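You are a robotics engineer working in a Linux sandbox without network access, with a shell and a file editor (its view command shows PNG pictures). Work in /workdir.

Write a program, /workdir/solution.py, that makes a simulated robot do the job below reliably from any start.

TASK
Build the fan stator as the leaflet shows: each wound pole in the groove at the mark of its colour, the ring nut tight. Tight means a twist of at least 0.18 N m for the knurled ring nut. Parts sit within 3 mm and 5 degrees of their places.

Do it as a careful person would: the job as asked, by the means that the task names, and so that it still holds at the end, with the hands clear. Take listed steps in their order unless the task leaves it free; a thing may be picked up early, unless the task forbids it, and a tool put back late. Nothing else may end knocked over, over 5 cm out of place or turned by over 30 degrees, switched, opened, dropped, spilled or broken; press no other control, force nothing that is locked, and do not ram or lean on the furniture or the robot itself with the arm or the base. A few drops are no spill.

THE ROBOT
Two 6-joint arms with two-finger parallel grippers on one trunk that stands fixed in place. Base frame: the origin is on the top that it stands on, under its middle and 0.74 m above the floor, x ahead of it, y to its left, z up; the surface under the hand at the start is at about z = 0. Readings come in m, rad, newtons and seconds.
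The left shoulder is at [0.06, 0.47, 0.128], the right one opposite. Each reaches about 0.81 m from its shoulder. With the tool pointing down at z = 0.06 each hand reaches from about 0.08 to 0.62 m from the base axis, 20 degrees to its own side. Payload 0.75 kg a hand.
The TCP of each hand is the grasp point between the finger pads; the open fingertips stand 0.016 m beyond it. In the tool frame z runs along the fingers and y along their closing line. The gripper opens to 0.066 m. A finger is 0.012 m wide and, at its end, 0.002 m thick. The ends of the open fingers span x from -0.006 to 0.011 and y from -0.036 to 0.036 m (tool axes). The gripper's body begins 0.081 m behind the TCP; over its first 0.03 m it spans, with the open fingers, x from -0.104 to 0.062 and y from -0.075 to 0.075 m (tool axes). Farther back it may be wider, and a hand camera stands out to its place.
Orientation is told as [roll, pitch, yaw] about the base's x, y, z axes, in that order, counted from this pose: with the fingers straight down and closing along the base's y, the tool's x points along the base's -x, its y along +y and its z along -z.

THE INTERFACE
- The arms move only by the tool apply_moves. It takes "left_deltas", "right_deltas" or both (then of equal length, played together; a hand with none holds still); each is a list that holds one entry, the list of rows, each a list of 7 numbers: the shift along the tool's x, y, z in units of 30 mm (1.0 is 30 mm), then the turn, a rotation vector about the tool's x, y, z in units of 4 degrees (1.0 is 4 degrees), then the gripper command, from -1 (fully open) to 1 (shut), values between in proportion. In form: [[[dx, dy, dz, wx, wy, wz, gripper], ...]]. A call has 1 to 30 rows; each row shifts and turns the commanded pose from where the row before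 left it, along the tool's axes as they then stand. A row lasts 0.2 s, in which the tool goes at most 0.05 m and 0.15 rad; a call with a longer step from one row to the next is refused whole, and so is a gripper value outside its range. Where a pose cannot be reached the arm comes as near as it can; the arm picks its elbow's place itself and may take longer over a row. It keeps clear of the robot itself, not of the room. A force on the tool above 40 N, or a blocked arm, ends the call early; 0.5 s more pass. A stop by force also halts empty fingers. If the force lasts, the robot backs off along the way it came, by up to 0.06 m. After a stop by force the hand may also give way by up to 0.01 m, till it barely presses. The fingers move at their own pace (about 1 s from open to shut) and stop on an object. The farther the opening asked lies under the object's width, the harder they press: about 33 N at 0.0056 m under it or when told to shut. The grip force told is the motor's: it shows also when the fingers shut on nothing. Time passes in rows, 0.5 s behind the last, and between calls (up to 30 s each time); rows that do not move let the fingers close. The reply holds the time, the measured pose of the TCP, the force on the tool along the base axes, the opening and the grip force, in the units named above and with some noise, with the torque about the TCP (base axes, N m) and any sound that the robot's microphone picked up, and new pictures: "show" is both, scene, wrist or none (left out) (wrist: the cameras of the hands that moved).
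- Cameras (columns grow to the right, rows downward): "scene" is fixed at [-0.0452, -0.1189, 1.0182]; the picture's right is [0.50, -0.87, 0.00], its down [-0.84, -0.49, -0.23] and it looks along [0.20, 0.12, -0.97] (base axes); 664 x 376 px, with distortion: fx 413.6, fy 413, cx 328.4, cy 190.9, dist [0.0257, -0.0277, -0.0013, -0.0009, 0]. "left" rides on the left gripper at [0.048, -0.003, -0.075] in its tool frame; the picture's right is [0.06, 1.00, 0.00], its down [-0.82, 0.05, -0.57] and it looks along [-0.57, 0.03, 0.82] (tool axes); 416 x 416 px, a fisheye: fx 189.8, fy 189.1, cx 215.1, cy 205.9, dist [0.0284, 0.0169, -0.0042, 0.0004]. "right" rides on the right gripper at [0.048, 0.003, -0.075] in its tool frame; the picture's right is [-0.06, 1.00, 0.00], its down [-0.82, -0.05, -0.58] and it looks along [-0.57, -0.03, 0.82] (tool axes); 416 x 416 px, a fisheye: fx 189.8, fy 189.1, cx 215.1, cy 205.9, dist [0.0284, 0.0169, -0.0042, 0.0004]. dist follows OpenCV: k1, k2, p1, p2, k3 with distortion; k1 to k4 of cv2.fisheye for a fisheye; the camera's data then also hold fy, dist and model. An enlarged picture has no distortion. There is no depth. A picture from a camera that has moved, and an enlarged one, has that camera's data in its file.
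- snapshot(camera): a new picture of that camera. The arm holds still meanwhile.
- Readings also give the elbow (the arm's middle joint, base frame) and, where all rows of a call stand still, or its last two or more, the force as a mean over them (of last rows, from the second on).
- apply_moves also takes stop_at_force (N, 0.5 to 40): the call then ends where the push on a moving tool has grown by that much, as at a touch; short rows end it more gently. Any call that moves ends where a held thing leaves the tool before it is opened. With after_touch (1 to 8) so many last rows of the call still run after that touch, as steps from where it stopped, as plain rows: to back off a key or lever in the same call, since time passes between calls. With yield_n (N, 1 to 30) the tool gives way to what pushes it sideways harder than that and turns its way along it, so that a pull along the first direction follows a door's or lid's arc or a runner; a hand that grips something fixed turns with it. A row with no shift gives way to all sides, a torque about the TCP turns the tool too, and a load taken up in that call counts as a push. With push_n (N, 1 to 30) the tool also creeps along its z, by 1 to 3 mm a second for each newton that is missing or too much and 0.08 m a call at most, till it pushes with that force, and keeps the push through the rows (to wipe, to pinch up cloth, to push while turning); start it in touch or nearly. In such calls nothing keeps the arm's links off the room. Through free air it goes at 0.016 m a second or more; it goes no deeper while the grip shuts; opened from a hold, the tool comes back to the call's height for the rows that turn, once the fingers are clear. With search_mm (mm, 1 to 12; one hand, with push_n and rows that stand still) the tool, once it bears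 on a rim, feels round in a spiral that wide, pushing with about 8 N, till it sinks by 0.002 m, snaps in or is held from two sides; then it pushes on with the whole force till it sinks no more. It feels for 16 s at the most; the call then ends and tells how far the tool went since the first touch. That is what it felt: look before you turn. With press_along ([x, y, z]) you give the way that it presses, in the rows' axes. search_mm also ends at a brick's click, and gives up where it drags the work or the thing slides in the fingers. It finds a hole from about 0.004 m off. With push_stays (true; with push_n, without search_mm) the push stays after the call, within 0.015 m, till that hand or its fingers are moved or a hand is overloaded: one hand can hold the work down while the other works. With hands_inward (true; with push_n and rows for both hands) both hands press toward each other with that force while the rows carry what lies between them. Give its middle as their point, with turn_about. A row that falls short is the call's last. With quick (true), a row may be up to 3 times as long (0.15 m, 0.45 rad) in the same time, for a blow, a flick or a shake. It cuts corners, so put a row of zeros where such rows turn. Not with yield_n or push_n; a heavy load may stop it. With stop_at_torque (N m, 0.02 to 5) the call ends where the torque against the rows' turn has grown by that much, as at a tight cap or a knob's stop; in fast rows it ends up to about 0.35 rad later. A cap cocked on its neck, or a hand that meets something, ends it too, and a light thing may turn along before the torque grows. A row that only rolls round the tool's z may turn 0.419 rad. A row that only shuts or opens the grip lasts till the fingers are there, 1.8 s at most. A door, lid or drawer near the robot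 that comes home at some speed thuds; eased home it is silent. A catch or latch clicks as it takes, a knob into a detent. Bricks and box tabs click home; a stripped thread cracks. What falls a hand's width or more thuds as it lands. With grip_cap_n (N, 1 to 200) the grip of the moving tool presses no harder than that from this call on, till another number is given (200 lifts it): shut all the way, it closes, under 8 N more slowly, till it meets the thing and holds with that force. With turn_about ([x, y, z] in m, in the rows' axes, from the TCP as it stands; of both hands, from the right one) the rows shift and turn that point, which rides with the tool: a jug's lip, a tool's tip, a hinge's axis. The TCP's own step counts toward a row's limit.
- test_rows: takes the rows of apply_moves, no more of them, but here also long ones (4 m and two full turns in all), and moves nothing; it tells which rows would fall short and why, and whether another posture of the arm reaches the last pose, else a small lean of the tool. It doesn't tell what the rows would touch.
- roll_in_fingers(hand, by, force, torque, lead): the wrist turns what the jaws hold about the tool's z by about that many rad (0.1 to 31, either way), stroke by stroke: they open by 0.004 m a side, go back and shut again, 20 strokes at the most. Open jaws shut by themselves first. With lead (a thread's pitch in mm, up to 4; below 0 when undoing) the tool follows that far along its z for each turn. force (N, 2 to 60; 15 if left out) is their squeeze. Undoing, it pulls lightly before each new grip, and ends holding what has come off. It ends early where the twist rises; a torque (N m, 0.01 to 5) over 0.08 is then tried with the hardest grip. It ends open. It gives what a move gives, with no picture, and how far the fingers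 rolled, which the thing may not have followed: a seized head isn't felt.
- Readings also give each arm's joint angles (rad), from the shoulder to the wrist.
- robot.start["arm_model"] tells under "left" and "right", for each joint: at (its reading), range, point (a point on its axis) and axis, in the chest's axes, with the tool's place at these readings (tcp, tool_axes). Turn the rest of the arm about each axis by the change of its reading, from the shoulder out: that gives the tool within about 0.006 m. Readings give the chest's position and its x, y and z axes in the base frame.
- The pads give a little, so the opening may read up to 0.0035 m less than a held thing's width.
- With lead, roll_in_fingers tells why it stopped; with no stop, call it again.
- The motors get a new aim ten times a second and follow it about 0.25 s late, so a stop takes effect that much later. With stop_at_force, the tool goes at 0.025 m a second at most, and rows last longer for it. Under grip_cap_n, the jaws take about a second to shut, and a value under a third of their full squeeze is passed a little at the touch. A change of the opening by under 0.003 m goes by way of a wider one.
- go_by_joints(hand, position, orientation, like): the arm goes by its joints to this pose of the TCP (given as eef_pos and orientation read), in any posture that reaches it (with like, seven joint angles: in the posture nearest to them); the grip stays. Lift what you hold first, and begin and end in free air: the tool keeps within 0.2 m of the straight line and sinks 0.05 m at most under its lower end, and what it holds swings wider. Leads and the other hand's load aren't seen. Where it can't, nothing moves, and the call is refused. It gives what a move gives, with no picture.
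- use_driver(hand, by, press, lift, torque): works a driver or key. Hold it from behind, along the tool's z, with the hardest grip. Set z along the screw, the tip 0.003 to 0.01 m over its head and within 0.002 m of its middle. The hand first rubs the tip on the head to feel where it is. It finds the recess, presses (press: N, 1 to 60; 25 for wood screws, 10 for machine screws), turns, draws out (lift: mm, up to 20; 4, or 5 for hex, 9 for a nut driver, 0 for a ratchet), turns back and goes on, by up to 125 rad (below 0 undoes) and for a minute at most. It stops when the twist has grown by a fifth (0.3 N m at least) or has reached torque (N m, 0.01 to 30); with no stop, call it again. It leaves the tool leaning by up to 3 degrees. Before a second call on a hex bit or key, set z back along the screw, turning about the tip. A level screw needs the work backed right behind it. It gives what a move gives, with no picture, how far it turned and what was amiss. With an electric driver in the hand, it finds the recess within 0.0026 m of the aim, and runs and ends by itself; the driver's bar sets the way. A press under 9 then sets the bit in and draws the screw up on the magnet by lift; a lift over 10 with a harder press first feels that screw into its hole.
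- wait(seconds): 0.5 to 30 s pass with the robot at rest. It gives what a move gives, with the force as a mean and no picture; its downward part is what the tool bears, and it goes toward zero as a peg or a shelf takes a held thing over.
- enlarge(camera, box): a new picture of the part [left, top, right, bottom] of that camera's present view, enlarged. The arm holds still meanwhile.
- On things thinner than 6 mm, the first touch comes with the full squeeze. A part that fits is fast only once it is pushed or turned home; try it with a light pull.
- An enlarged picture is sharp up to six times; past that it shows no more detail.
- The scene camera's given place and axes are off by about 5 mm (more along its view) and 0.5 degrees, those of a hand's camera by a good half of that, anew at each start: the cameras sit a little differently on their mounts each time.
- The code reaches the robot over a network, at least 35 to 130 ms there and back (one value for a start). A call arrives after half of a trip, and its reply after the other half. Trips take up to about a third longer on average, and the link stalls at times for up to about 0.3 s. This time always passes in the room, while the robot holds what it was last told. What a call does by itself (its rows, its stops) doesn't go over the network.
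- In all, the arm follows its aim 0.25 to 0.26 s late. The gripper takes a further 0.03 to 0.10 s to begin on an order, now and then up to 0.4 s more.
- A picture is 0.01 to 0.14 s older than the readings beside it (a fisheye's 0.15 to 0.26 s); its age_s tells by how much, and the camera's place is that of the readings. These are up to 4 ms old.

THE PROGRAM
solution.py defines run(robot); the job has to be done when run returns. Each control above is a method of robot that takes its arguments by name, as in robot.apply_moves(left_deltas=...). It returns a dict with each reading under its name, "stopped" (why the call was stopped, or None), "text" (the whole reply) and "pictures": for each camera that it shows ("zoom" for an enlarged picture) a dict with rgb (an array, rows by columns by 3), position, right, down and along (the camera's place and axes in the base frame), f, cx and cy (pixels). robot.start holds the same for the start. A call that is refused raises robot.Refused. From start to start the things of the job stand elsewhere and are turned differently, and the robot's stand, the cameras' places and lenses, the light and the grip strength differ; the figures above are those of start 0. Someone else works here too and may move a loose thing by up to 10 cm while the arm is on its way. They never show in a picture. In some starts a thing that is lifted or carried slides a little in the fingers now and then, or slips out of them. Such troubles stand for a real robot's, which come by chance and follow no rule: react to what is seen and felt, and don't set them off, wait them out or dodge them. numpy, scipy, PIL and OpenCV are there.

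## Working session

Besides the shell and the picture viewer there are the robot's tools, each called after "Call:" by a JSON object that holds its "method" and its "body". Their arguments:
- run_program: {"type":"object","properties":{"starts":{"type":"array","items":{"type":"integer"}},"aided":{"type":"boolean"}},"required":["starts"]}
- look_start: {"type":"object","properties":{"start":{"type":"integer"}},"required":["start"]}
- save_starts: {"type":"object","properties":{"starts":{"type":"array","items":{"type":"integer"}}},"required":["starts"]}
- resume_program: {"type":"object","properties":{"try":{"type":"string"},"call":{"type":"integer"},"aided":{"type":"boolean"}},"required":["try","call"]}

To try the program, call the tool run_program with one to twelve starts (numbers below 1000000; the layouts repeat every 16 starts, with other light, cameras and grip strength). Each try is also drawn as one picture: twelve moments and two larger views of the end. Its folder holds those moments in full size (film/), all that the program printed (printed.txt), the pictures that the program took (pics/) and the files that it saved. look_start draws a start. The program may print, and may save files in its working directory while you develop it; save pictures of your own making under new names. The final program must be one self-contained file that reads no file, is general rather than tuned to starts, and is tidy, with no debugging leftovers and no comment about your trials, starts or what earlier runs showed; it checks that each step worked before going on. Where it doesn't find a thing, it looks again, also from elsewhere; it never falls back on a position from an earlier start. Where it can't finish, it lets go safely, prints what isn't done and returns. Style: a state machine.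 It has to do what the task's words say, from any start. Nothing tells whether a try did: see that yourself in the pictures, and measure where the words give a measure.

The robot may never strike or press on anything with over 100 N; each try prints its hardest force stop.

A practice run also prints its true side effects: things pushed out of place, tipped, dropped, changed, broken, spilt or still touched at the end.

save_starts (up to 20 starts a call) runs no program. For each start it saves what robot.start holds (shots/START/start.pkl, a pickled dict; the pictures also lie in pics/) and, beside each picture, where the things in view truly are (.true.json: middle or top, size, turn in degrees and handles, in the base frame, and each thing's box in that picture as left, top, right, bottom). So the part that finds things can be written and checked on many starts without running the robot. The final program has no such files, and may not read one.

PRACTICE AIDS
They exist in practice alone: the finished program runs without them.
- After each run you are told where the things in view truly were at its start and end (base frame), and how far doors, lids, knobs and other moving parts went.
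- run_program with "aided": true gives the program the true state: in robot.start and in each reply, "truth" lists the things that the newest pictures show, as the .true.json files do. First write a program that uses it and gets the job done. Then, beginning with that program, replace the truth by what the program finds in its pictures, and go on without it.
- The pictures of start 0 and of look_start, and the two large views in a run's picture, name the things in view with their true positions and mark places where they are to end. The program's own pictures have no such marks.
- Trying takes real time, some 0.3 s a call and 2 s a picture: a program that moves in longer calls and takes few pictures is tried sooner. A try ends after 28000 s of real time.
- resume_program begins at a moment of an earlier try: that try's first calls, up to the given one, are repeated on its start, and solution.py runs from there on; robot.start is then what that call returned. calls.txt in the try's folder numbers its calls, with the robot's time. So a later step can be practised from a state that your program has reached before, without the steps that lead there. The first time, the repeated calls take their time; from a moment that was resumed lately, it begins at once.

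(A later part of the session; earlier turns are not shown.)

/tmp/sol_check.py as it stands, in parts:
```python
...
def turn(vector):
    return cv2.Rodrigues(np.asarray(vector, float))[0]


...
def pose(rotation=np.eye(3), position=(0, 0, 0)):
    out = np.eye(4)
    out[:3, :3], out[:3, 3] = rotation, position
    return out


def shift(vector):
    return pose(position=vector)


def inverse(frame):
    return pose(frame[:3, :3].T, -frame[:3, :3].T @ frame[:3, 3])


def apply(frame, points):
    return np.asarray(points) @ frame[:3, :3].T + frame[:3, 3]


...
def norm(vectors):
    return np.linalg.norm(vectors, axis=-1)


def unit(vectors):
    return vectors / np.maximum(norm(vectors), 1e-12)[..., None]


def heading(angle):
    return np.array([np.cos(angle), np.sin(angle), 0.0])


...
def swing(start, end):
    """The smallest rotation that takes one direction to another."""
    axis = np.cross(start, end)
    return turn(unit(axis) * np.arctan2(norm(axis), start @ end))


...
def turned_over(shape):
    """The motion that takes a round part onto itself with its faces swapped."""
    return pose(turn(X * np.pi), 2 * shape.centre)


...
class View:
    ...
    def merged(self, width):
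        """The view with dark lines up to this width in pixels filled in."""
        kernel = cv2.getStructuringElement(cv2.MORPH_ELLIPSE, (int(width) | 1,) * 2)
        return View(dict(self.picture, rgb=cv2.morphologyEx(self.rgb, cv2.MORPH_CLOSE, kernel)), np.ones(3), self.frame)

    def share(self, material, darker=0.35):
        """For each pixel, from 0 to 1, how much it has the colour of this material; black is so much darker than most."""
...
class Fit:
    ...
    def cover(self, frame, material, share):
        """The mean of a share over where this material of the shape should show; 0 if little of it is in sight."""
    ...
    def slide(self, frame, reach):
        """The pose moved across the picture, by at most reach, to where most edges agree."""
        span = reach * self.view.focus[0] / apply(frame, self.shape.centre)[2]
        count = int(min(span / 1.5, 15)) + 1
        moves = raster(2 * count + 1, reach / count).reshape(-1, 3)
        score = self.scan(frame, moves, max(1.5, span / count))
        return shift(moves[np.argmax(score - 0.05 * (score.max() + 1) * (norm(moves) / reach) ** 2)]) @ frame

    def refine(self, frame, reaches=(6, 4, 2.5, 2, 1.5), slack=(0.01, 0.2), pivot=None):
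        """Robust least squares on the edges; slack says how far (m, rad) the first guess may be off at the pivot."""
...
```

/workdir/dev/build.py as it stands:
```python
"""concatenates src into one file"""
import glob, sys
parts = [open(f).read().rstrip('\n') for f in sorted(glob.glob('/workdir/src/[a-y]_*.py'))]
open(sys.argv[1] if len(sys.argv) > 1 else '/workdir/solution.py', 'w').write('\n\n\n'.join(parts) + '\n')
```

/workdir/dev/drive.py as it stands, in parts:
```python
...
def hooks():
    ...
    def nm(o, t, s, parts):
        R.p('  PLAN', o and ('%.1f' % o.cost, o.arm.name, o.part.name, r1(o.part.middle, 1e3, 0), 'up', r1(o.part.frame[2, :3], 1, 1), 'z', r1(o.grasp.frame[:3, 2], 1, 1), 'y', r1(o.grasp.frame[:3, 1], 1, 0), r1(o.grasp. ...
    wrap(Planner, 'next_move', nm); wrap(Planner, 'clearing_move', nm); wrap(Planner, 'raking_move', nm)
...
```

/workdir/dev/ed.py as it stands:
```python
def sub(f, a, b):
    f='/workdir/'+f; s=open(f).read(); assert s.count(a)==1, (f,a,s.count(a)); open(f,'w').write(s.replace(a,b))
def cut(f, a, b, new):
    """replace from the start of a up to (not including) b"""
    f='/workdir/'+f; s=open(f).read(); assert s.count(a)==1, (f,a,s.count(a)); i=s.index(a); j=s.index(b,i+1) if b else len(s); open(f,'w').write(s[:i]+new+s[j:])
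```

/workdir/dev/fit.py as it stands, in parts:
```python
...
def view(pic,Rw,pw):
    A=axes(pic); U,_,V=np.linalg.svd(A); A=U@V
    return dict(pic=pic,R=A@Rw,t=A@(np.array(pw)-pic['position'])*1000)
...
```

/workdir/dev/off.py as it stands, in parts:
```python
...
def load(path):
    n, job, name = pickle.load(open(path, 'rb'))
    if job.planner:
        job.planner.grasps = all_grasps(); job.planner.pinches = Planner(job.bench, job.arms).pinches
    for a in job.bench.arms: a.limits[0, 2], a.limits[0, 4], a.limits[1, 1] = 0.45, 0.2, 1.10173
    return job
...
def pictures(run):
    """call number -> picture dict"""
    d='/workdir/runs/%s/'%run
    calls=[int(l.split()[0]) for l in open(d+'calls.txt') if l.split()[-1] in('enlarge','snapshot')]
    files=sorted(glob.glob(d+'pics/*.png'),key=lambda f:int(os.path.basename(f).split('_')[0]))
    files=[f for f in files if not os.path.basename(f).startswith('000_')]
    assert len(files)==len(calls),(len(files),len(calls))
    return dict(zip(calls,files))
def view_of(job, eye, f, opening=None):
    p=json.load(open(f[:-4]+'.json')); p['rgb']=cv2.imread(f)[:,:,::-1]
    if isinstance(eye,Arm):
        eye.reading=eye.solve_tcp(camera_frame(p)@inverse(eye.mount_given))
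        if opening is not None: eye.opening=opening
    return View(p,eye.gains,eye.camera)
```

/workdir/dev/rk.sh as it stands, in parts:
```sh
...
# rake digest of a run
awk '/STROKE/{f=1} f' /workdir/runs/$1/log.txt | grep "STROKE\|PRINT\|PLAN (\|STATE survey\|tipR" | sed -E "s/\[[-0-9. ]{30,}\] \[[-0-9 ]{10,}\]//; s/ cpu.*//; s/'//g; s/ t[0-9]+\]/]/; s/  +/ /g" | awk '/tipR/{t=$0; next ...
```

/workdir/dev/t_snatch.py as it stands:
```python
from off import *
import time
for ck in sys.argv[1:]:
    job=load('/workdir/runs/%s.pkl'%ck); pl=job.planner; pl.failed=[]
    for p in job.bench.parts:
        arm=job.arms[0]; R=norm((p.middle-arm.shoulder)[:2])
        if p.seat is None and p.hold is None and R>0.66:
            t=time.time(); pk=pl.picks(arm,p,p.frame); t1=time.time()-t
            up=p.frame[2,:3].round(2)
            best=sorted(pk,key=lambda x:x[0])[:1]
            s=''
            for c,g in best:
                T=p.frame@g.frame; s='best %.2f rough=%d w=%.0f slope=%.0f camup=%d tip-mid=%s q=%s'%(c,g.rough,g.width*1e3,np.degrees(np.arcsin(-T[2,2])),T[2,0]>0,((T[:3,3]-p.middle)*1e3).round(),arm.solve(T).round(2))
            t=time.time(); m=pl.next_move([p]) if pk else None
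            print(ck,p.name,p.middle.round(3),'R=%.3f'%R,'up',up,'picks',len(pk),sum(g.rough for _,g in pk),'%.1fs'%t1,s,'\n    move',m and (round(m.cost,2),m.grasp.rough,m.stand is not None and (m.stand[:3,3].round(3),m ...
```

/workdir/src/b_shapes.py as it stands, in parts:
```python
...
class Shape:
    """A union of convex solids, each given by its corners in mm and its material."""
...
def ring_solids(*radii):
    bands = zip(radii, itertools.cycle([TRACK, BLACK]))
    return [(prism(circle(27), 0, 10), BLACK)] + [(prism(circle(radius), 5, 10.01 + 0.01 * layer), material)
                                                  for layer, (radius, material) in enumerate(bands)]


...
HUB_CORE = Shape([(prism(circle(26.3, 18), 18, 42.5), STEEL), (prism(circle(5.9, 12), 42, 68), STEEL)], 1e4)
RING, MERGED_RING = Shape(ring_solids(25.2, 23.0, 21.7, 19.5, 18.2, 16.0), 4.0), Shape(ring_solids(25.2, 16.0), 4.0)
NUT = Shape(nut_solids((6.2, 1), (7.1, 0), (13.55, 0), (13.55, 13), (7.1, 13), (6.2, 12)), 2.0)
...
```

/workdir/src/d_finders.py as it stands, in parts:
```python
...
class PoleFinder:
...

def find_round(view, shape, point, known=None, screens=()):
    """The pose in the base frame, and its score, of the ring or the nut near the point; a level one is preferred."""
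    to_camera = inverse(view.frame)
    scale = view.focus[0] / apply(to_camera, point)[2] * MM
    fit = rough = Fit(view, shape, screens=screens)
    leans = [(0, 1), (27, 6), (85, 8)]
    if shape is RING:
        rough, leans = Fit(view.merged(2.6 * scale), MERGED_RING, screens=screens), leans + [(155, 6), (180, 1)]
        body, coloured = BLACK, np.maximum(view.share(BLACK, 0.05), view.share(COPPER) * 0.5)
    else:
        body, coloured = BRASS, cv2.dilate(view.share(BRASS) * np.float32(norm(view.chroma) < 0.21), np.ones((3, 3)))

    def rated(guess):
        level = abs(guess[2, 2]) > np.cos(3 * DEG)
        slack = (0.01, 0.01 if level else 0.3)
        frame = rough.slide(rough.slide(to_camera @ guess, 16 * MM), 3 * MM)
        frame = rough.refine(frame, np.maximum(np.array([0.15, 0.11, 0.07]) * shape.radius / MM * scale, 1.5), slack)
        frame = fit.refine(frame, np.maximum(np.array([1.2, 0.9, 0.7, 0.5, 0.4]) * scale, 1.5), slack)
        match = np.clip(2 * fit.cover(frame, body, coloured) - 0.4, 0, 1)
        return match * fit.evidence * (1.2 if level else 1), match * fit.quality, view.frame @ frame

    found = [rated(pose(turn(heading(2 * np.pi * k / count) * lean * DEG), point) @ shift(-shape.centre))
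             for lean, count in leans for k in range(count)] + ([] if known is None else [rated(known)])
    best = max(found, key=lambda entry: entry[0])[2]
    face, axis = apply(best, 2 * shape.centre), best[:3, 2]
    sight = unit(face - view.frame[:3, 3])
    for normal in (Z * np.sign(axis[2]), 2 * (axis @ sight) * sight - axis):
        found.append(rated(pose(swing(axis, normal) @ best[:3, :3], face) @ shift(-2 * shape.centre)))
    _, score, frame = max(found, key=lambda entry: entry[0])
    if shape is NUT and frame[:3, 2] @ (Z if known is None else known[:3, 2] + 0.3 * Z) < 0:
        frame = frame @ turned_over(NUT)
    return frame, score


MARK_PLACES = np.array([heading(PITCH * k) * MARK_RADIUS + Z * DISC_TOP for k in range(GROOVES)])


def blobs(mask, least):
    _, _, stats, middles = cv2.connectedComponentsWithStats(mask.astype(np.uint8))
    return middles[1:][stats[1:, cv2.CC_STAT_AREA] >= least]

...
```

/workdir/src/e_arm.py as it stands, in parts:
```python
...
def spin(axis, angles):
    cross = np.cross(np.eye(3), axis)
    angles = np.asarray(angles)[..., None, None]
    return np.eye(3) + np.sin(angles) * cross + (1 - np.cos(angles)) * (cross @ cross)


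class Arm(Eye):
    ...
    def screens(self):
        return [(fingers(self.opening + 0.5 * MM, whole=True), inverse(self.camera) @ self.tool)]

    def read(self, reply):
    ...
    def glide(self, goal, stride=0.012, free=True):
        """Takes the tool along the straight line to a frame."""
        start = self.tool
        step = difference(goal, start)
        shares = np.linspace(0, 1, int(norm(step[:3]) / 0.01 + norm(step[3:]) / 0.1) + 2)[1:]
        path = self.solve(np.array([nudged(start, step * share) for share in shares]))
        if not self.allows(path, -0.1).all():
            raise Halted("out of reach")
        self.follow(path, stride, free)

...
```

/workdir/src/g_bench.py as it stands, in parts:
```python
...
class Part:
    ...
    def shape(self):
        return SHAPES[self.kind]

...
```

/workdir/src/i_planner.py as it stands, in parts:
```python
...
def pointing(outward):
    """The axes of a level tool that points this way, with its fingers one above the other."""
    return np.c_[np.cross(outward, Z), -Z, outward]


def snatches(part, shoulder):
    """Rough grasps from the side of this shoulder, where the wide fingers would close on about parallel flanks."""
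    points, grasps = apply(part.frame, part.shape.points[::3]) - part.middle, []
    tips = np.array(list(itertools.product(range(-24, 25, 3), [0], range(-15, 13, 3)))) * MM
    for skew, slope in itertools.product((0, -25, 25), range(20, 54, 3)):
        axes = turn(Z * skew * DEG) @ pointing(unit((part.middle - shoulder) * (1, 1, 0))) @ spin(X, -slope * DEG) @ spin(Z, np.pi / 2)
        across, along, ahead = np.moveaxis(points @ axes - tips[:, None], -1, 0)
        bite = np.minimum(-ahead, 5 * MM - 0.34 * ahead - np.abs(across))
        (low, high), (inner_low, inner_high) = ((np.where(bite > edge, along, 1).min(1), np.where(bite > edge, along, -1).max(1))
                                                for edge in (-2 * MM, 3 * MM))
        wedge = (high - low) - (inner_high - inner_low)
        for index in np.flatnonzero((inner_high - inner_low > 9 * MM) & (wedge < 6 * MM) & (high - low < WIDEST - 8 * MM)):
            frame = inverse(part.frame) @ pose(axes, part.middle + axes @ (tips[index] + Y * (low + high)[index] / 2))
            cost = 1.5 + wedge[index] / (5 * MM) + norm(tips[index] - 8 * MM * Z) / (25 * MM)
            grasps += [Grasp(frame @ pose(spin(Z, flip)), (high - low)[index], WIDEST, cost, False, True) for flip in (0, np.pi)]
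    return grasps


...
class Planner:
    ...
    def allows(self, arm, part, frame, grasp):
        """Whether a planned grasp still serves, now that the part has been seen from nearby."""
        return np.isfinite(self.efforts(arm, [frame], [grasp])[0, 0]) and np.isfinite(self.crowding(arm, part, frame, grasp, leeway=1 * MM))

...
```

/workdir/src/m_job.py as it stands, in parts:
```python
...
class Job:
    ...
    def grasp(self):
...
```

```bash
cd /workdir; python - <<'E'
import sys; sys.path.insert(0,'dev')
from ed import *
D='src/d_finders.py'
sub(D,'''    leans = [(0, 1), (27, 6), (85, 8)]
''','''    leans = [(0, 1), (27, 6), (88, 12)]
''')
sub(D,'''    found = [rated(pose(turn(heading(2 * np.pi * k / count) * lean * DEG), point) @ shift(-shape.centre))
             for lean, count in leans for k in range(count)] + ([] if known is None else [rated(known)])
''','''    def grounded(rotation):
        """The pose, on the line of sight to the point, in which the part so turned stands on the same ground."""
        frame, ray = pose(rotation, point) @ shift(-shape.centre), unit(point - view.frame[:3, 3])
        ground = point[2] - shape.centre[2] if known is None else apply(known, shape.corners)[:, 2].min()
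        return shift(ray * (ground - apply(frame, shape.corners)[:, 2].min()) / min(ray[2], -0.5)) @ frame

    found = [rated(grounded(turn(heading(2 * np.pi * k / count) * lean * DEG)))
             for lean, count in leans for k in range(count)] + ([] if known is None else [rated(known)])
''')
sub('src/b_shapes.py','Shape(ring_solids(25.2, 23.0, 21.7, 19.5, 18.2, 16.0), 4.0)','Shape(ring_solids(25.2, 23.0, 21.7, 19.5, 18.2, 16.0), 3.4)')
E
cat > dev/t_round2.py <<'E'
from off import *
import re,time,collections
old={}; src=open('/workdir/keep/src_067/d_finders.py').read(); src=src[src.index('def find_round'):src.index('MARK_PLACES =')]
ns=dict(vars(lib)); exec(src,ns); old_find=ns['find_round']
rows=[]
for d in sorted(glob.glob('/workdir/runs/06[237]_start*')):
    run=os.path.basename(d)
    for l in open(d+'/log.txt'):
        m=re.match(r'\[(\d+) t\d+\]\s+examine (\w+) (connection ring|ring nut) (OK|no) ([\d.]+) \[([-\d ]+)\].*true-err \[([-\d ]+)\] tilt (\d+)',l)
        if m:
            c=np.array(m[6].split(),float); e=np.array(m[7].split(),float)
            if norm(e)<45 and (c-e)[2]<38: rows.append((run,int(m[1]),m[2],m[3],(c-e)*MM,int(m[8]),m[4]))
print(collections.Counter((r[3],r[5]//20*20,r[6]) for r in rows))
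rng=np.random.default_rng(0); groups=collections.defaultdict(list)
for r in rows: groups[r[3],r[5]//20,r[6]].append(r)
pick=[g[i] for g in groups.values() for i in rng.permutation(len(g))[:int(sys.argv[1])]]
for run,n,side,name,true,tilt,ok in pick[int(sys.argv[2])::2]:
    job=load(sorted(glob.glob('/workdir/runs/%s/ck*.pkl'%run))[0]); eye=[a for a in job.bench.arms if a.name==side][0]
    try: v=view_of(job,eye,pictures(run)[n],0.066)
    except Exception as e: print('skip',run,n,repr(e)[:50]); continue
    S=RING if 'conn' in name else NUT; lens=v.frame[:3,3]; p=lens+(true-lens)*(lens[2]-S.centre[2]-4*MM)/(lens[2]-true[2])
    out=[]
    for f in (old_find,find_round):
        t=time.time(); fr,s=f(v,S,p,None,eye.screens()); out.append('%.2f e%3.0f t%4.0f %.1fs'%(s,norm(apply(fr,S.centre)-true)*1e3,np.degrees(np.arccos(fr[2,2])),time.time()-t))
    print(run[2:],n,name[:4],tilt,ok,'|',' | '.join(out))
E
cd dev; (python t_round2.py 10 0 > /tmp/a.txt &  python t_round2.py 10 1 > /tmp/b.txt; wait); head -1 /tmp/a.txt; cat /tmp/a.txt /tmp/b.txt | grep -v Counter | sort -k3,3 -k4,4n | sed 's/_start/:/'
```

```text
Counter({('ring nut', 0, 'OK'): 63, ('connection ring', 0, 'OK'): 57, ('connection ring', 80, 'OK'): 36, ('connection ring', 80, 'no'): 23, ('connection ring', 140, 'OK'): 9, ('ring nut', 20, 'OK'): 6, ('ring nut', 0, 'no'): 3, ('connection ring', 140, 'no'): 3, ('connection ring', 180, 'OK'): 2, ('connection ring', 20, 'OK'): 2, ('connection ring', 0, 'no'): 2})
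2:44 50 conn 0 OK | 0.59 e  3 t   0 2.7s | 0.59 e  3 t   0 2.8s
2:47 396 conn 0 OK | 0.57 e  6 t   0 3.2s | 0.57 e  6 t   0 4.1s
2:47 51 conn 0 OK | 0.52 e  5 t   0 2.4s | 0.52 e  5 t   0 2.0s
3:51 50 conn 0 OK | 0.63 e  2 t   0 2.0s | 0.63 e  2 t   0 1.9s
3:55 50 conn 0 OK | 0.51 e  0 t   0 2.1s | 0.51 e  0 t   0 2.0s
3:58 216 conn 0 OK | 0.48 e  5 t   1 3.3s | 0.41 e  5 t   0 2.1s
3:58 51 conn 0 OK | 0.52 e  5 t   0 2.5s | 0.50 e  5 t   0 1.7s
7:60 480 conn 0 OK | 0.45 e  1 t   0 2.3s | 0.45 e  1 t   0 3.1s
7:62 153 conn 0 no | 0.48 e 27 t 103 1.2s | 0.10 e 21 t  89 1.5s
7:78 141 conn 0 no | 0.00 e  5 t  85 1.0s | 0.15 e 21 t  87 1.1s
7:93 32 conn 0 OK | 0.51 e  6 t   0 2.0s | 0.51 e  6 t   0 2.3s
7:93 426 conn 0 OK | 0.41 e  1 t   0 1.9s | 0.41 e  1 t   0 2.3s
7:61 580 conn 32 OK | 0.54 e  4 t  32 1.8s | 0.33 e  8 t  33 2.2s
7:61 583 conn 32 OK | 0.51 e  4 t  33 2.5s | 0.50 e  4 t  33 2.4s
2:45 518 conn 90 no | 0.32 e  5 t  90 1.9s | 0.35 e  6 t  90 2.0s
2:45 523 conn 90 no | 0.57 e 21 t  93 1.7s | 0.90 e  4 t  90 2.6s
2:45 539 conn 90 OK | 0.49 e 18 t 133 2.7s | 0.46 e  4 t 131 2.4s
2:46 162 conn 90 OK | 0.27 e 31 t 124 1.8s | 0.37 e  3 t  90 2.0s
2:46 243 conn 90 OK | 0.50 e 13 t  90 1.4s | 0.98 e  3 t  90 2.0s
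2:46 269 conn 90 OK | 0.96 e  2 t  90 2.2s | 0.92 e  2 t  90 2.3s
7:61 454 conn 90 OK | 0.16 e 31 t 106 2.1s | 0.79 e  4 t  90 2.3s
7:61 508 conn 90 no | 0.88 e  3 t  90 2.2s | 0.89 e  3 t  91 2.8s
7:61 553 conn 90 OK | 0.90 e  3 t  90 1.9s | 0.88 e  3 t  90 1.9s
7:61 559 conn 90 OK | 0.95 e  3 t  89 2.6s | 0.00 e 23 t  89 3.1s
7:62 292 conn 90 OK | 0.67 e 20 t 129 3.3s | 0.36 e  4 t  90 3.0s
7:62 458 conn 90 no | 0.30 e 24 t  83 1.3s | 0.53 e  5 t  89 1.5s
7:62 655 conn 90 OK | 0.50 e 16 t  90 2.5s | 0.32 e 12 t  86 3.2s
7:77 528 conn 90 no | 0.55 e 11 t  89 2.7s | 0.31 e  5 t  93 2.7s
7:77 541 conn 90 no | 0.16 e 40 t  88 2.6s | 0.33 e  5 t 111 2.0s
7:77 544 conn 90 no | 0.48 e 40 t 112 1.6s | 0.87 e  6 t  90 1.9s
7:77 559 conn 90 no | 0.63 e 16 t 125 2.9s | 0.28 e  4 t 120 3.1s
7:77 598 conn 90 no | 0.39 e 39 t  84 1.6s | 0.28 e  5 t  86 1.9s
7:77 625 conn 90 OK | 0.29 e 40 t 108 1.5s | 0.30 e  3 t 109 2.0s
7:77 627 conn 90 no | 0.81 e  4 t  90 3.5s | 0.88 e  4 t  90 3.1s
7:93 518 conn 152 OK | 0.43 e 16 t 154 1.7s | 0.72 e  5 t 153 2.5s
7:93 527 conn 152 OK | 0.19 e 22 t  88 2.4s | 0.66 e  5 t 153 1.7s
7:93 542 conn 152 OK | 0.61 e 19 t 154 1.8s | 0.75 e  5 t 153 2.1s
7:93 567 conn 152 OK | 0.46 e 20 t 120 1.3s | 0.72 e  7 t 153 1.9s
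7:93 577 conn 152 OK | 0.39 e 21 t 152 1.9s | 0.59 e  9 t 105 1.9s
7:93 580 conn 152 no | 0.75 e 28 t 155 1.5s | 0.71 e  8 t  96 1.9s
7:93 596 conn 152 OK | 0.38 e 16 t 147 2.3s | 0.68 e  5 t 153 1.8s
7:93 605 conn 152 no | 0.36 e 31 t 156 1.7s | 0.64 e  8 t 104 1.9s
7:93 608 conn 152 no | 0.62 e 27 t 154 1.8s | 0.83 e 19 t  93 2.6s
7:93 626 conn 152 OK | 0.65 e 23 t 152 1.8s | 0.77 e  5 t 152 2.3s
7:93 652 conn 152 OK | 0.49 e 19 t 155 2.1s | 0.73 e  5 t 152 2.2s
7:93 679 conn 152 OK | 0.43 e 25 t 154 1.6s | 0.83 e  6 t 153 2.2s
2:46 283 conn 180 OK | 0.63 e  3 t 180 2.3s | 0.63 e  3 t 180 2.2s
7:94 407 conn 180 OK | 0.74 e  6 t 180 2.8s | 0.74 e  6 t 180 2.7s
2:42 186 ring 0 no | 0.00 e 15 t   0 0.9s | 0.00 e 15 t   0 1.2s
2:42 71 ring 0 OK | 0.60 e  3 t   0 1.6s | 0.60 e  3 t   0 2.4s
3:49 125 ring 0 no | 0.00 e  8 t   0 1.6s | 0.00 e  8 t   0 1.6s
3:49 137 ring 0 no | 0.00 e 21 t   0 1.5s | 0.00 e 21 t   0 1.9s
3:49 142 ring 0 OK | 0.56 e  2 t   0 1.6s | 0.57 e  2 t   0 2.0s
3:51 52 ring 0 OK | 0.71 e  2 t   0 1.5s | 0.71 e  2 t   0 1.8s
3:53 427 ring 0 OK | 0.70 e  2 t   0 2.2s | 0.66 e  2 t   0 2.7s
3:55 479 ring 0 OK | 0.65 e  2 t   0 1.8s | 0.65 e  2 t   0 2.1s
3:56 529 ring 0 OK | 0.84 e  8 t   0 1.6s | 0.84 e  8 t   0 2.2s
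3:57 478 ring 0 OK | 0.70 e  4 t   0 2.1s | 0.70 e  4 t   0 2.3s
7:60 69 ring 0 OK | 0.57 e  4 t   0 1.8s | 0.57 e  4 t   0 2.6s
7:62 275 ring 0 OK | 0.52 e  3 t   0 1.7s | 0.52 e  3 t   0 2.3s
7:94 252 ring 0 OK | 0.71 e  4 t   0 1.9s | 0.71 e  4 t   0 2.3s
2:45 30 ring 27 OK | 0.56 e  8 t  28 1.5s | 0.59 e  8 t  28 1.8s
7:61 34 ring 27 OK | 0.67 e  8 t  29 1.7s | 0.67 e  8 t  29 1.9s
7:77 31 ring 27 OK | 0.60 e  8 t  28 1.7s | 0.62 e  9 t  28 2.4s
7:93 34 ring 27 OK | 0.57 e  7 t  29 2.5s | 0.57 e  8 t  29 1.6s
3:48 55 ring 30 OK | 0.53 e  7 t  30 1.6s | 0.52 e  7 t  30 1.9s
3:48 625 ring 30 OK | 0.56 e  4 t  29 1.5s | 0.57 e  4 t  30 1.8s
```

```bash
cd /workdir; python - <<'E'
import sys; sys.path.insert(0,'dev')
from ed import *
D='src/d_finders.py'
s=open(D).read(); a=s.index('def find_round'); b=s.index('MARK_PLACES =')
new='''def find_round(view, shape, point, known=None, screens=()):
    """The pose in the base frame, and its score, of the ring or the nut near the point; a level one is preferred."""
    to_camera = inverse(view.frame)
    scale = view.focus[0] / apply(to_camera, point)[2] * MM
    ground = point[2] - shape.centre[2] if known is None else apply(known, shape.corners)[:, 2].min()
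    fit = rough = Fit(view, shape, screens=screens)
    leans = [(0, 1), (27, 6), (88, 12)]
    if shape is RING:
        rough, leans = Fit(view.merged(2.6 * scale), MERGED_RING, screens=screens), leans + [(155, 6), (180, 1)]
        body, coloured = BLACK, np.maximum(view.share(BLACK, 0.05), view.share(COPPER) * 0.5)
    else:
        body, coloured = BRASS, cv2.dilate(view.share(BRASS) * np.float32(norm(view.chroma) < 0.21), np.ones((3, 3)))

    def guesses(middle):
        """Poses with every lean, each moved along the line of sight till it stands on the ground."""
        ray = unit(middle - view.frame[:3, 3])
        frames = [pose(turn(heading(2 * np.pi * k / count) * lean * DEG), middle) @ shift(-shape.centre)
                  for lean, count in leans for k in range(count)]
        return [shift(ray * (ground - apply(one, shape.corners)[:, 2].min()) / min(ray[2], -0.5)) @ one for one in frames]

    def rated(guess, reach=3 * MM):
        level = abs(guess[2, 2]) > np.cos(3 * DEG)
        slack = (0.01, 0.01 if level else 0.3)
        frame = rough.slide(rough.slide(to_camera @ guess, reach), 3 * MM)
        frame = rough.refine(frame, np.maximum(np.array([0.15, 0.11, 0.07]) * shape.radius / MM * scale, 1.5), slack)
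        frame = fit.refine(frame, np.maximum(np.array([1.2, 0.9, 0.7, 0.5, 0.4]) * scale, 1.5), slack)
        match = np.clip(2 * fit.cover(frame, body, coloured) - 0.4, 0, 1)
        return match * fit.evidence * (1.2 if level else 1), match * fit.quality, view.frame @ frame

    def best():
        return max(found, key=lambda entry: entry[0])[2]

    found = [rated(guess, 16 * MM) for guess in guesses(point) + ([] if known is None else [known])]
    if abs(best()[2, 2]) < np.cos(5 * DEG):
        found += [rated(guess) for guess in guesses(apply(best(), shape.centre))]
    axes, face = best()[:3, :3], apply(best(), 2 * shape.centre)
    axis, sight = axes[:, 2], unit(face - view.frame[:3, 3])
    for normal in (Z * np.sign(axis[2]), 2 * (axis @ sight) * sight - axis):
        found.append(rated(pose(swing(axis, normal) @ axes, face) @ shift(-2 * shape.centre), 16 * MM))
    _, score, frame = max(found, key=lambda entry: entry[0])
    if shape is NUT and frame[:3, 2] @ (Z if known is None else known[:3, 2] + 0.3 * Z) < 0:
        frame = frame @ turned_over(NUT)
    return frame, score


'''
open(D,'w').write(s[:a]+new+s[b:])
E
cd dev; sed -i 's/for f in (old_find,find_round):/for f in (old_find,find_round)[int(sys.argv[3]):]:/' t_round2.py; (python t_round2.py 10 0 1 > /tmp/a.txt &  python t_round2.py 10 1 1 > /tmp/b.txt; wait); cat /tmp/a.txt /tmp/b.txt | grep -v Counter | sort -k3,3 -k4,4n | sed 's/_start/:/' | awk '$4>0' | paste - - | cut -c1-160
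```

```text
7:61 580 conn 32 OK | 0.53 e  4 t  32 4.1s	7:61 583 conn 32 OK | 0.52 e  4 t  33 4.1s
2:45 518 conn 90 no | 0.35 e  6 t  90 3.2s	2:45 523 conn 90 no | 0.90 e  4 t  90 3.8s
2:45 539 conn 90 OK | 0.79 e  6 t  90 4.9s	2:46 162 conn 90 OK | 0.39 e  3 t  90 3.2s
2:46 243 conn 90 OK | 0.98 e  3 t  90 4.3s	2:46 269 conn 90 OK | 0.92 e  2 t  90 5.6s
7:61 454 conn 90 OK | 0.93 e  4 t  90 4.9s	7:61 508 conn 90 no | 0.83 e  2 t  89 4.8s
7:61 553 conn 90 OK | 0.88 e  3 t  90 6.3s	7:61 559 conn 90 OK | 0.00 e 23 t  89 4.7s
7:62 292 conn 90 OK | 0.38 e  5 t  90 5.8s	7:62 458 conn 90 no | 0.97 e  4 t  90 3.7s
7:62 655 conn 90 OK | 0.32 e 12 t  86 4.3s	7:77 528 conn 90 no | 0.31 e  5 t  93 5.2s
7:77 541 conn 90 no | 0.33 e  5 t 111 4.2s	7:77 544 conn 90 no | 0.87 e  6 t  90 2.8s
7:77 559 conn 90 no | 0.28 e  4 t 120 3.1s	7:77 598 conn 90 no | 0.35 e  2 t 121 2.6s
7:77 625 conn 90 OK | 0.70 e  2 t 112 3.1s	7:77 627 conn 90 no | 0.91 e  4 t  90 3.4s
7:93 518 conn 152 OK | 0.72 e  5 t 153 4.5s	7:93 527 conn 152 OK | 0.66 e  5 t 153 4.4s
7:93 542 conn 152 OK | 0.75 e  5 t 153 3.1s	7:93 567 conn 152 OK | 0.76 e  7 t 153 3.2s
7:93 577 conn 152 OK | 0.69 e  7 t 153 3.1s	7:93 580 conn 152 no | 0.81 e  5 t 152 2.9s
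7:93 596 conn 152 OK | 0.70 e  5 t 153 3.0s	7:93 605 conn 152 no | 0.70 e  6 t 153 3.4s
7:93 608 conn 152 no | 0.83 e 19 t  93 3.8s	7:93 626 conn 152 OK | 0.77 e  5 t 152 3.5s
7:93 652 conn 152 OK | 0.73 e  5 t 152 2.8s	7:93 679 conn 152 OK | 0.81 e  5 t 152 3.4s
2:46 283 conn 180 OK | 0.63 e  3 t 180 1.8s	7:94 407 conn 180 OK | 0.74 e  6 t 180 2.3s
2:45 30 ring 27 OK | 0.57 e  8 t  28 2.9s	7:61 34 ring 27 OK | 0.66 e  8 t  29 2.9s
7:77 31 ring 27 OK | 0.62 e  9 t  28 2.7s	7:93 34 ring 27 OK | 0.57 e  8 t  29 3.0s
3:48 55 ring 30 OK | 0.55 e  7 t  30 3.1s	3:48 625 ring 30 OK | 0.57 e  4 t  30 3.7s
```

```bash
cd /workdir; python dev/build.py /tmp/sol_test.py && python -c "import ast;ast.parse(open('/tmp/sol_test.py').read());print('ok')"; cat dev/stub.py; grep -n "pointing" src/*.py
```

```text
ok
import sys; sys.path.insert(0, '/workdir/dev')
import drive
drive.DATA = False
def run(robot): drive.run(robot)
src/i_planner.py:62:def pointing(outward):
src/i_planner.py:72:        axes = turn(Z * skew * DEG) @ pointing(unit((part.middle - shoulder) * (1, 1, 0))) @ spin(X, -slope * DEG) @ spin(Z, np.pi / 2)
src/i_planner.py:319:        holds[:, :3, :3] = pointing(outward) @ spin(X, -slopes * DEG) @ spin(Z, np.arccos(sides))
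```

```bash
cd /workdir; python - <<'E'
import sys; sys.path.insert(0,'dev')
from ed import *
sub('src/e_arm.py','''        if not self.allows(path, -0.1).all():''','''        if not self.allows(path, -0.13).all():''')
sub('src/i_planner.py','''    for skew, slope in itertools.product((0, -25, 25), range(20, 54, 3)):
        axes = turn(Z * skew * DEG) @ pointing(unit((part.middle - shoulder) * (1, 1, 0))) @ spin(X, -slope * DEG) @ spin(Z, np.pi / 2)
''','''    level = pointing(unit((part.middle - shoulder) * (1, 1, 0)))
    for skew, slope in itertools.product((0, -25, 25), range(20, 54, 3)):
        axes = spin(Z, skew * DEG) @ level @ spin(X, -slope * DEG) @ spin(Z, np.pi / 2)
''')
sub('dev/drive.py',"""'op %.0f' % (o.grasp.opening * 1e3),""","""'op %.0f' % (o.grasp.opening * 1e3), 'ROUGH %.0f' % (o.grasp.width * 1e3) if o.grasp.rough else '',""")
E
cd dev; python t_snatch.py 067_start78/ck0048 | cut -c1-200; cd ..; cp dev/stub.py solution.py
```

```text
067_start78/ck0048 yellow pole [0.09 0.32 0.02] R=0.788 up [-0.02 -0.    1.  ] picks 2 2 1.1s best 5.33 rough=1 w=17 slope=26 camup=0 tip-mid=[ 7. -3. 15.] q=[ 1.53  1.16  0.61  0.04  0.26 -0.04] 
    move (np.float64(9.0), True, (array([0.03, 0.09, 0.  ]), array([0., 0., 1.]))) 1.7s
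067_start78/ck0048 blue pole [0.38 0.31 0.02] R=0.846 up [ 0.   -0.01  1.  ] picks 0 0 0.6s  
    move None 0.0s
```

Call:
{"method": "run_program", "body": {"starts": [61,62,77,78,93,94], "aided": true}}

```text
start 61: the program ran to its end; ended at 1247 s after 752 calls; force stops 0; side effects: none; picture: runs/068_start61/film.png
truly, at the start (base frame, m): red wound pole middle [0.345, 0.172, 0.031], turned -105.0 degrees; yellow wound pole middle [0.194, 0.26, 0.031], turned -30.0 degrees; blue wound pole middle [0.271, -0.336, 0.031], turned -6.0 degrees; red wound pole middle [0.176, 0.079, 0.012], turned -65.0 degrees; yellow wound pole middle [0.1, -0.325, 0.023], turned -131.0 degrees; blue wound pole middle [0.3, 0.315, 0.023], turned 124.0 degrees; red wound pole middle [0.201, -0.231, 0.031], turned 54.0 degrees; yellow wound pole middle [0.344, 0.102, 0.031], turned -84.0 degrees; blue wound pole middle [0.121, 0.141, 0.023], turned -129.0 degrees; connection ring middle [0.327, -0.243, 0.013], turned -19.0 degrees; knurled ring nut middle [0.355, -0.396, 0.012], turned 92.0 degrees; pole board middle [0.288, 0.179, 0.004], turned -83.0 degrees; ring board middle [0.28, -0.298, 0.004], turned -84.0 degrees; varnish tin middle [0.64, 0.47, 0.06], turned -78.0 degrees; flux tin middle [0.59, -0.64, 0.018], turned -78.0 degrees
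truly, at the end (base frame, m): red wound pole middle [0.29, -0.027, 0.041], turned 60.0 degrees; yellow wound pole middle [0.307, -0.074, 0.041], turned -20.0 degrees; blue wound pole middle [0.307, -0.047, 0.041], turned 21.0 degrees; red wound pole middle [0.23, -0.06, 0.041], turned 179.0 degrees; yellow wound pole middle [0.263, -0.022, 0.041], turned 100.0 degrees; blue wound pole middle [0.239, -0.035, 0.041], turned 140.0 degrees; red wound pole middle [0.29, -0.095, 0.041], turned -60.0 degrees; yellow wound pole middle [0.239, -0.087, 0.041], turned -140.0 degrees; blue wound pole middle [0.263, -0.101, 0.041], turned -100.0 degrees; connection ring middle [0.27, -0.062, 0.048], turned -35.0 degrees; knurled ring nut middle [0.27, -0.061, 0.059], turned 41.0 degrees; ring board middle [0.28, -0.298, 0.004], turned -84.0 degrees; pole board middle [0.288, 0.179, 0.004], turned -83.0 degrees; flux tin middle [0.59, -0.64, 0.018], turned -78.0 degrees; grease tin middle [0.66, -0.56, 0.03], turned -78.0 degrees; stator hub stand middle [0.27, -0.061, 0.034], turned -90.0 degrees
The left arm has no room to unfold and stays where it is.
The stator is built, and the ring nut is tight with 0.38 N m.

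start 62: the program ran to its end; ended at 1482 s after 885 calls; force stops 0; side effects: none; picture: runs/068_start62/film.png
truly, at the start (base frame, m): red wound pole middle [0.242, 0.152, 0.031], turned -75.0 degrees; yellow wound pole middle [0.08, 0.319, 0.023], turned -37.0 degrees; blue wound pole middle [0.086, -0.277, 0.019], turned 87.0 degrees; red wound pole middle [0.158, 0.107, 0.031], turned -140.0 degrees; yellow wound pole middle [0.196, -0.3, 0.031], turned 98.0 degrees; blue wound pole middle [0.373, 0.318, 0.023], turned -12.0 degrees; red wound pole middle [0.064, -0.167, 0.023], turned 31.0 degrees; yellow wound pole middle [0.262, 0.067, 0.031], turned 75.0 degrees; blue wound pole middle [0.03, 0.182, 0.023], turned -118.0 degrees; connection ring middle [0.245, -0.229, 0.013], turned -74.0 degrees; knurled ring nut middle [0.257, -0.303, 0.015], turned 82.0 degrees; ring board middle [0.22, -0.275, 0.004], turned -90.0 degrees; varnish tin middle [0.59, 0.47, 0.06], turned -78.0 degrees; stator hub stand middle [0.22, -0.06, 0.034], turned -90.0 degrees; stator leaflet middle [0.485, -0.041, 0.133], turned -87.0 degrees; pole board middle [0.239, 0.155, 0.004], turned -99.0 degrees
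truly, at the end (base frame, m): red wound pole middle [0.239, -0.096, 0.041], turned -60.0 degrees; yellow wound pole middle [0.189, -0.086, 0.041], turned -141.0 degrees; blue wound pole middle [0.257, -0.048, 0.041], turned 21.0 degrees; red wound pole middle [0.18, -0.061, 0.041], turned 180.0 degrees; yellow wound pole middle [0.257, -0.075, 0.041], turned -19.0 degrees; blue wound pole middle [0.213, -0.101, 0.041], turned -100.0 degrees; red wound pole middle [0.24, -0.027, 0.041], turned 60.0 degrees; yellow wound pole middle [0.213, -0.022, 0.041], turned 100.0 degrees; blue wound pole middle [0.189, -0.036, 0.041], turned 140.0 degrees; connection ring middle [0.22, -0.061, 0.048], turned 38.0 degrees; knurled ring nut middle [0.22, -0.062, 0.059], turned -42.0 degrees; ring board middle [0.22, -0.275, 0.004], turned -90.0 degrees; grease tin middle [0.61, -0.56, 0.03], turned -78.0 degrees; flux tin middle [0.54, -0.64, 0.018], turned -78.0 degrees; varnish tin middle [0.59, 0.47, 0.06], turned -78.0 degrees; stator leaflet middle [0.485, -0.041, 0.133], turned -87.0 degrees
The left arm has no room to unfold and stays where it is.
An arm was held up: out of reach
An arm was held up: stopped in row 5 (right hand): the arm was blocked; the commanded pose is now the measured one
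The stator is built, and the ring nut is tight with 0.31 N m.

start 77: the program ran to its end; ended at 1418 s after 812 calls; force stops 0; side effects: none; picture: runs/068_start77/film.png
truly, at the start (base frame, m): red wound pole middle [0.345, 0.172, 0.031], turned -105.0 degrees; yellow wound pole middle [0.195, 0.26, 0.031], turned -30.0 degrees; blue wound pole middle [0.271, -0.336, 0.031], turned -6.0 degrees; red wound pole middle [0.176, 0.079, 0.012], turned -65.0 degrees; yellow wound pole middle [0.1, -0.325, 0.023], turned -131.0 degrees; blue wound pole middle [0.3, 0.315, 0.023], turned 124.0 degrees; red wound pole middle [0.201, -0.231, 0.031], turned 54.0 degrees; yellow wound pole middle [0.344, 0.102, 0.031], turned -84.0 degrees; blue wound pole middle [0.121, 0.141, 0.023], turned -129.0 degrees; connection ring middle [0.327, -0.243, 0.013], turned -19.0 degrees; knurled ring nut middle [0.355, -0.396, 0.012], turned 92.0 degrees; pole board middle [0.288, 0.179, 0.004], turned -83.0 degrees; ring board middle [0.28, -0.298, 0.004], turned -84.0 degrees; flux tin middle [0.59, -0.64, 0.018], turned -78.0 degrees; grease tin middle [0.66, -0.56, 0.03], turned -78.0 degrees; varnish tin middle [0.64, 0.47, 0.06], turned -78.0 degrees
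truly, at the end (base frame, m): red wound pole middle [0.289, -0.026, 0.041], turned 60.0 degrees; yellow wound pole middle [0.307, -0.074, 0.041], turned -20.0 degrees; blue wound pole middle [0.307, -0.046, 0.041], turned 21.0 degrees; red wound pole middle [0.231, -0.06, 0.041], turned 180.0 degrees; yellow wound pole middle [0.263, -0.021, 0.041], turned 100.0 degrees; blue wound pole middle [0.239, -0.034, 0.041], turned 140.0 degrees; red wound pole middle [0.29, -0.094, 0.041], turned -60.0 degrees; yellow wound pole middle [0.24, -0.085, 0.041], turned -141.0 degrees; blue wound pole middle [0.264, -0.099, 0.041], turned -100.0 degrees; connection ring middle [0.27, -0.06, 0.048], turned 79.0 degrees; knurled ring nut middle [0.27, -0.06, 0.059], turned 37.0 degrees; ring board middle [0.28, -0.298, 0.004], turned -84.0 degrees; pole board middle [0.288, 0.179, 0.004], turned -83.0 degrees; flux tin middle [0.59, -0.64, 0.018], turned -78.0 degrees; grease tin middle [0.66, -0.56, 0.03], turned -78.0 degrees; stator hub stand middle [0.27, -0.06, 0.034], turned -90.0 degrees
The left arm has no room to unfold and stays where it is.
An arm was held up: stopped in row 9 (right hand): the held thing left the tool; the commanded pose is now the measured one
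The yellow pole has slipped out of the fingers.
The blue pole has slipped out of the fingers.
The stator is built, and the ring nut is tight with 0.30 N m.

start 78: the program ran to its end; ended at 772 s after 441 calls; force stops 0; side effects: none; picture: runs/068_start78/film.png
truly, at the start (base frame, m): red wound pole middle [0.242, 0.151, 0.031], turned -75.0 degrees; yellow wound pole middle [0.081, 0.319, 0.023], turned -37.0 degrees; blue wound pole middle [0.086, -0.277, 0.019], turned 87.0 degrees; red wound pole middle [0.158, 0.107, 0.031], turned -140.0 degrees; yellow wound pole middle [0.196, -0.3, 0.031], turned 98.0 degrees; blue wound pole middle [0.373, 0.318, 0.023], turned -12.0 degrees; red wound pole middle [0.064, -0.167, 0.023], turned 31.0 degrees; yellow wound pole middle [0.262, 0.067, 0.031], turned 75.0 degrees; blue wound pole middle [0.03, 0.182, 0.023], turned -118.0 degrees; connection ring middle [0.245, -0.229, 0.013], turned -74.0 degrees; knurled ring nut middle [0.257, -0.303, 0.015], turned 82.0 degrees; ring board middle [0.22, -0.275, 0.004], turned -90.0 degrees; varnish tin middle [0.59, 0.47, 0.06], turned -78.0 degrees; grease tin middle [0.61, -0.56, 0.03], turned -78.0 degrees; pole board middle [0.239, 0.155, 0.004], turned -99.0 degrees
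truly, at the end (base frame, m): red wound pole middle [0.239, -0.094, 0.041], turned -60.0 degrees; yellow wound pole middle [0.213, -0.02, 0.041], turned 100.0 degrees; blue wound pole middle [0.257, -0.046, 0.041], turned 20.0 degrees; red wound pole middle [0.181, -0.06, 0.041], turned 180.0 degrees; yellow wound pole middle [0.257, -0.073, 0.041], turned -20.0 degrees; blue wound pole middle [0.375, 0.324, 0.023], turned -13.0 degrees; red wound pole middle [0.239, -0.026, 0.041], turned 60.0 degrees; yellow wound pole middle [0.19, -0.086, 0.041], turned -140.0 degrees; blue wound pole middle [0.189, -0.034, 0.041], turned 140.0 degrees; connection ring middle [0.371, 0.269, 0.005], turned 116.0 degrees; knurled ring nut middle [0.257, -0.303, 0.015], turned 82.0 degrees; ring board middle [0.22, -0.275, 0.004], turned -90.0 degrees; grease tin middle [0.61, -0.56, 0.03], turned -78.0 degrees; flux tin middle [0.54, -0.64, 0.018], turned -78.0 degrees; varnish tin middle [0.59, 0.47, 0.06], turned -78.0 degrees; stator leaflet middle [0.485, -0.041, 0.133], turned -87.0 degrees
The left arm has no room to unfold and stays where it is.
An arm was held up: stopped in row 6 (right hand): the held thing left the tool; the commanded pose is now the measured one
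The connection ring has slipped out of the fingers.
Not done, because a blue pole could not be brought to the hub. Still to fit: blue pole, connection ring, ring nut - the nut is not tight.

start 93: the program ran to its end; ended at 1321 s after 755 calls; force stops 0; side effects: none; picture: runs/068_start93/film.png
truly, at the start (base frame, m): red wound pole middle [0.345, 0.172, 0.031], turned -105.0 degrees; yellow wound pole middle [0.194, 0.26, 0.031], turned -30.0 degrees; blue wound pole middle [0.271, -0.336, 0.031], turned -6.0 degrees; red wound pole middle [0.176, 0.079, 0.012], turned -65.0 degrees; yellow wound pole middle [0.1, -0.325, 0.023], turned -131.0 degrees; blue wound pole middle [0.3, 0.315, 0.023], turned 124.0 degrees; red wound pole middle [0.201, -0.231, 0.031], turned 54.0 degrees; yellow wound pole middle [0.344, 0.102, 0.031], turned -84.0 degrees; blue wound pole middle [0.121, 0.141, 0.023], turned -129.0 degrees; connection ring middle [0.327, -0.243, 0.013], turned -19.0 degrees; knurled ring nut middle [0.355, -0.396, 0.012], turned 92.0 degrees; ring board middle [0.28, -0.298, 0.004], turned -84.0 degrees; pole board middle [0.288, 0.179, 0.004], turned -83.0 degrees; varnish tin middle [0.64, 0.47, 0.06], turned -78.0 degrees
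truly, at the end (base frame, m): red wound pole middle [0.29, -0.026, 0.041], turned 60.0 degrees; yellow wound pole middle [0.307, -0.073, 0.041], turned -19.0 degrees; blue wound pole middle [0.308, -0.046, 0.041], turned 20.0 degrees; red wound pole middle [0.231, -0.06, 0.041], turned 180.0 degrees; yellow wound pole middle [0.263, -0.021, 0.041], turned 99.0 degrees; blue wound pole middle [0.24, -0.034, 0.041], turned 139.0 degrees; red wound pole middle [0.29, -0.095, 0.041], turned -60.0 degrees; yellow wound pole middle [0.239, -0.086, 0.041], turned -140.0 degrees; blue wound pole middle [0.262, -0.099, 0.041], turned -102.0 degrees; connection ring middle [0.27, -0.061, 0.048], turned -140.0 degrees; knurled ring nut middle [0.27, -0.06, 0.059], turned -22.0 degrees; ring board middle [0.28, -0.298, 0.004], turned -84.0 degrees; pole board middle [0.288, 0.179, 0.004], turned -83.0 degrees; varnish tin middle [0.64, 0.47, 0.06], turned -78.0 degrees; flux tin middle [0.59, -0.64, 0.018], turned -78.0 degrees; grease tin middle [0.66, -0.56, 0.03], turned -78.0 degrees
The left arm has no room to unfold and stays where it is.
The stator is built, and the ring nut is tight with 0.33 N m.

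start 94: the program ran to its end; ended at 1315 s after 770 calls; force stops 0; side effects: none; picture: runs/068_start94/film.png
truly, at the start (base frame, m): red wound pole middle [0.242, 0.151, 0.031], turned -75.0 degrees; yellow wound pole middle [0.081, 0.319, 0.023], turned -37.0 degrees; blue wound pole middle [0.086, -0.277, 0.019], turned 87.0 degrees; red wound pole middle [0.158, 0.107, 0.031], turned -140.0 degrees; yellow wound pole middle [0.196, -0.3, 0.031], turned 98.0 degrees; blue wound pole middle [0.373, 0.318, 0.023], turned -12.0 degrees; red wound pole middle [0.064, -0.167, 0.023], turned 31.0 degrees; yellow wound pole middle [0.262, 0.067, 0.031], turned 75.0 degrees; blue wound pole middle [0.03, 0.182, 0.023], turned -118.0 degrees; connection ring middle [0.245, -0.229, 0.013], turned -74.0 degrees; knurled ring nut middle [0.257, -0.303, 0.015], turned 82.0 degrees; ring board middle [0.22, -0.275, 0.004], turned -90.0 degrees; varnish tin middle [0.59, 0.47, 0.06], turned -78.0 degrees; stator leaflet middle [0.485, -0.041, 0.133], turned -87.0 degrees; stator hub stand middle [0.22, -0.06, 0.034], turned -90.0 degrees; pole board middle [0.239, 0.155, 0.004], turned -99.0 degrees
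truly, at the end (base frame, m): red wound pole middle [0.24, -0.094, 0.041], turned -58.0 degrees; yellow wound pole middle [0.189, -0.085, 0.041], turned -141.0 degrees; blue wound pole middle [0.19, -0.035, 0.041], turned 139.0 degrees; red wound pole middle [0.18, -0.061, 0.041], turned -179.0 degrees; yellow wound pole middle [0.257, -0.073, 0.041], turned -20.0 degrees; blue wound pole middle [0.214, -0.099, 0.041], turned -100.0 degrees; red wound pole middle [0.24, -0.025, 0.041], turned 60.0 degrees; yellow wound pole middle [0.213, -0.022, 0.041], turned 100.0 degrees; blue wound pole middle [0.257, -0.046, 0.041], turned 21.0 degrees; connection ring middle [0.22, -0.061, 0.048], turned 169.0 degrees; knurled ring nut middle [0.22, -0.06, 0.059], turned -107.0 degrees; ring board middle [0.22, -0.275, 0.004], turned -90.0 degrees; varnish tin middle [0.59, 0.47, 0.06], turned -78.0 degrees; grease tin middle [0.61, -0.56, 0.03], turned -78.0 degrees; flux tin middle [0.54, -0.64, 0.018], turned -78.0 degrees; pole board middle [0.239, 0.155, 0.004], turned -99.0 degrees
The left arm has no room to unfold and stays where it is.
An arm was held up: stopped in row 10 (right hand): the held thing left the tool; the commanded pose is now the measured one
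The yellow pole has slipped out of the fingers.
An arm was held up: stopped in row 7 (right hand): the arm was blocked; the commanded pose is now the measured one
The stator is built, and the ring nut is tight with 0.32 N m.
```

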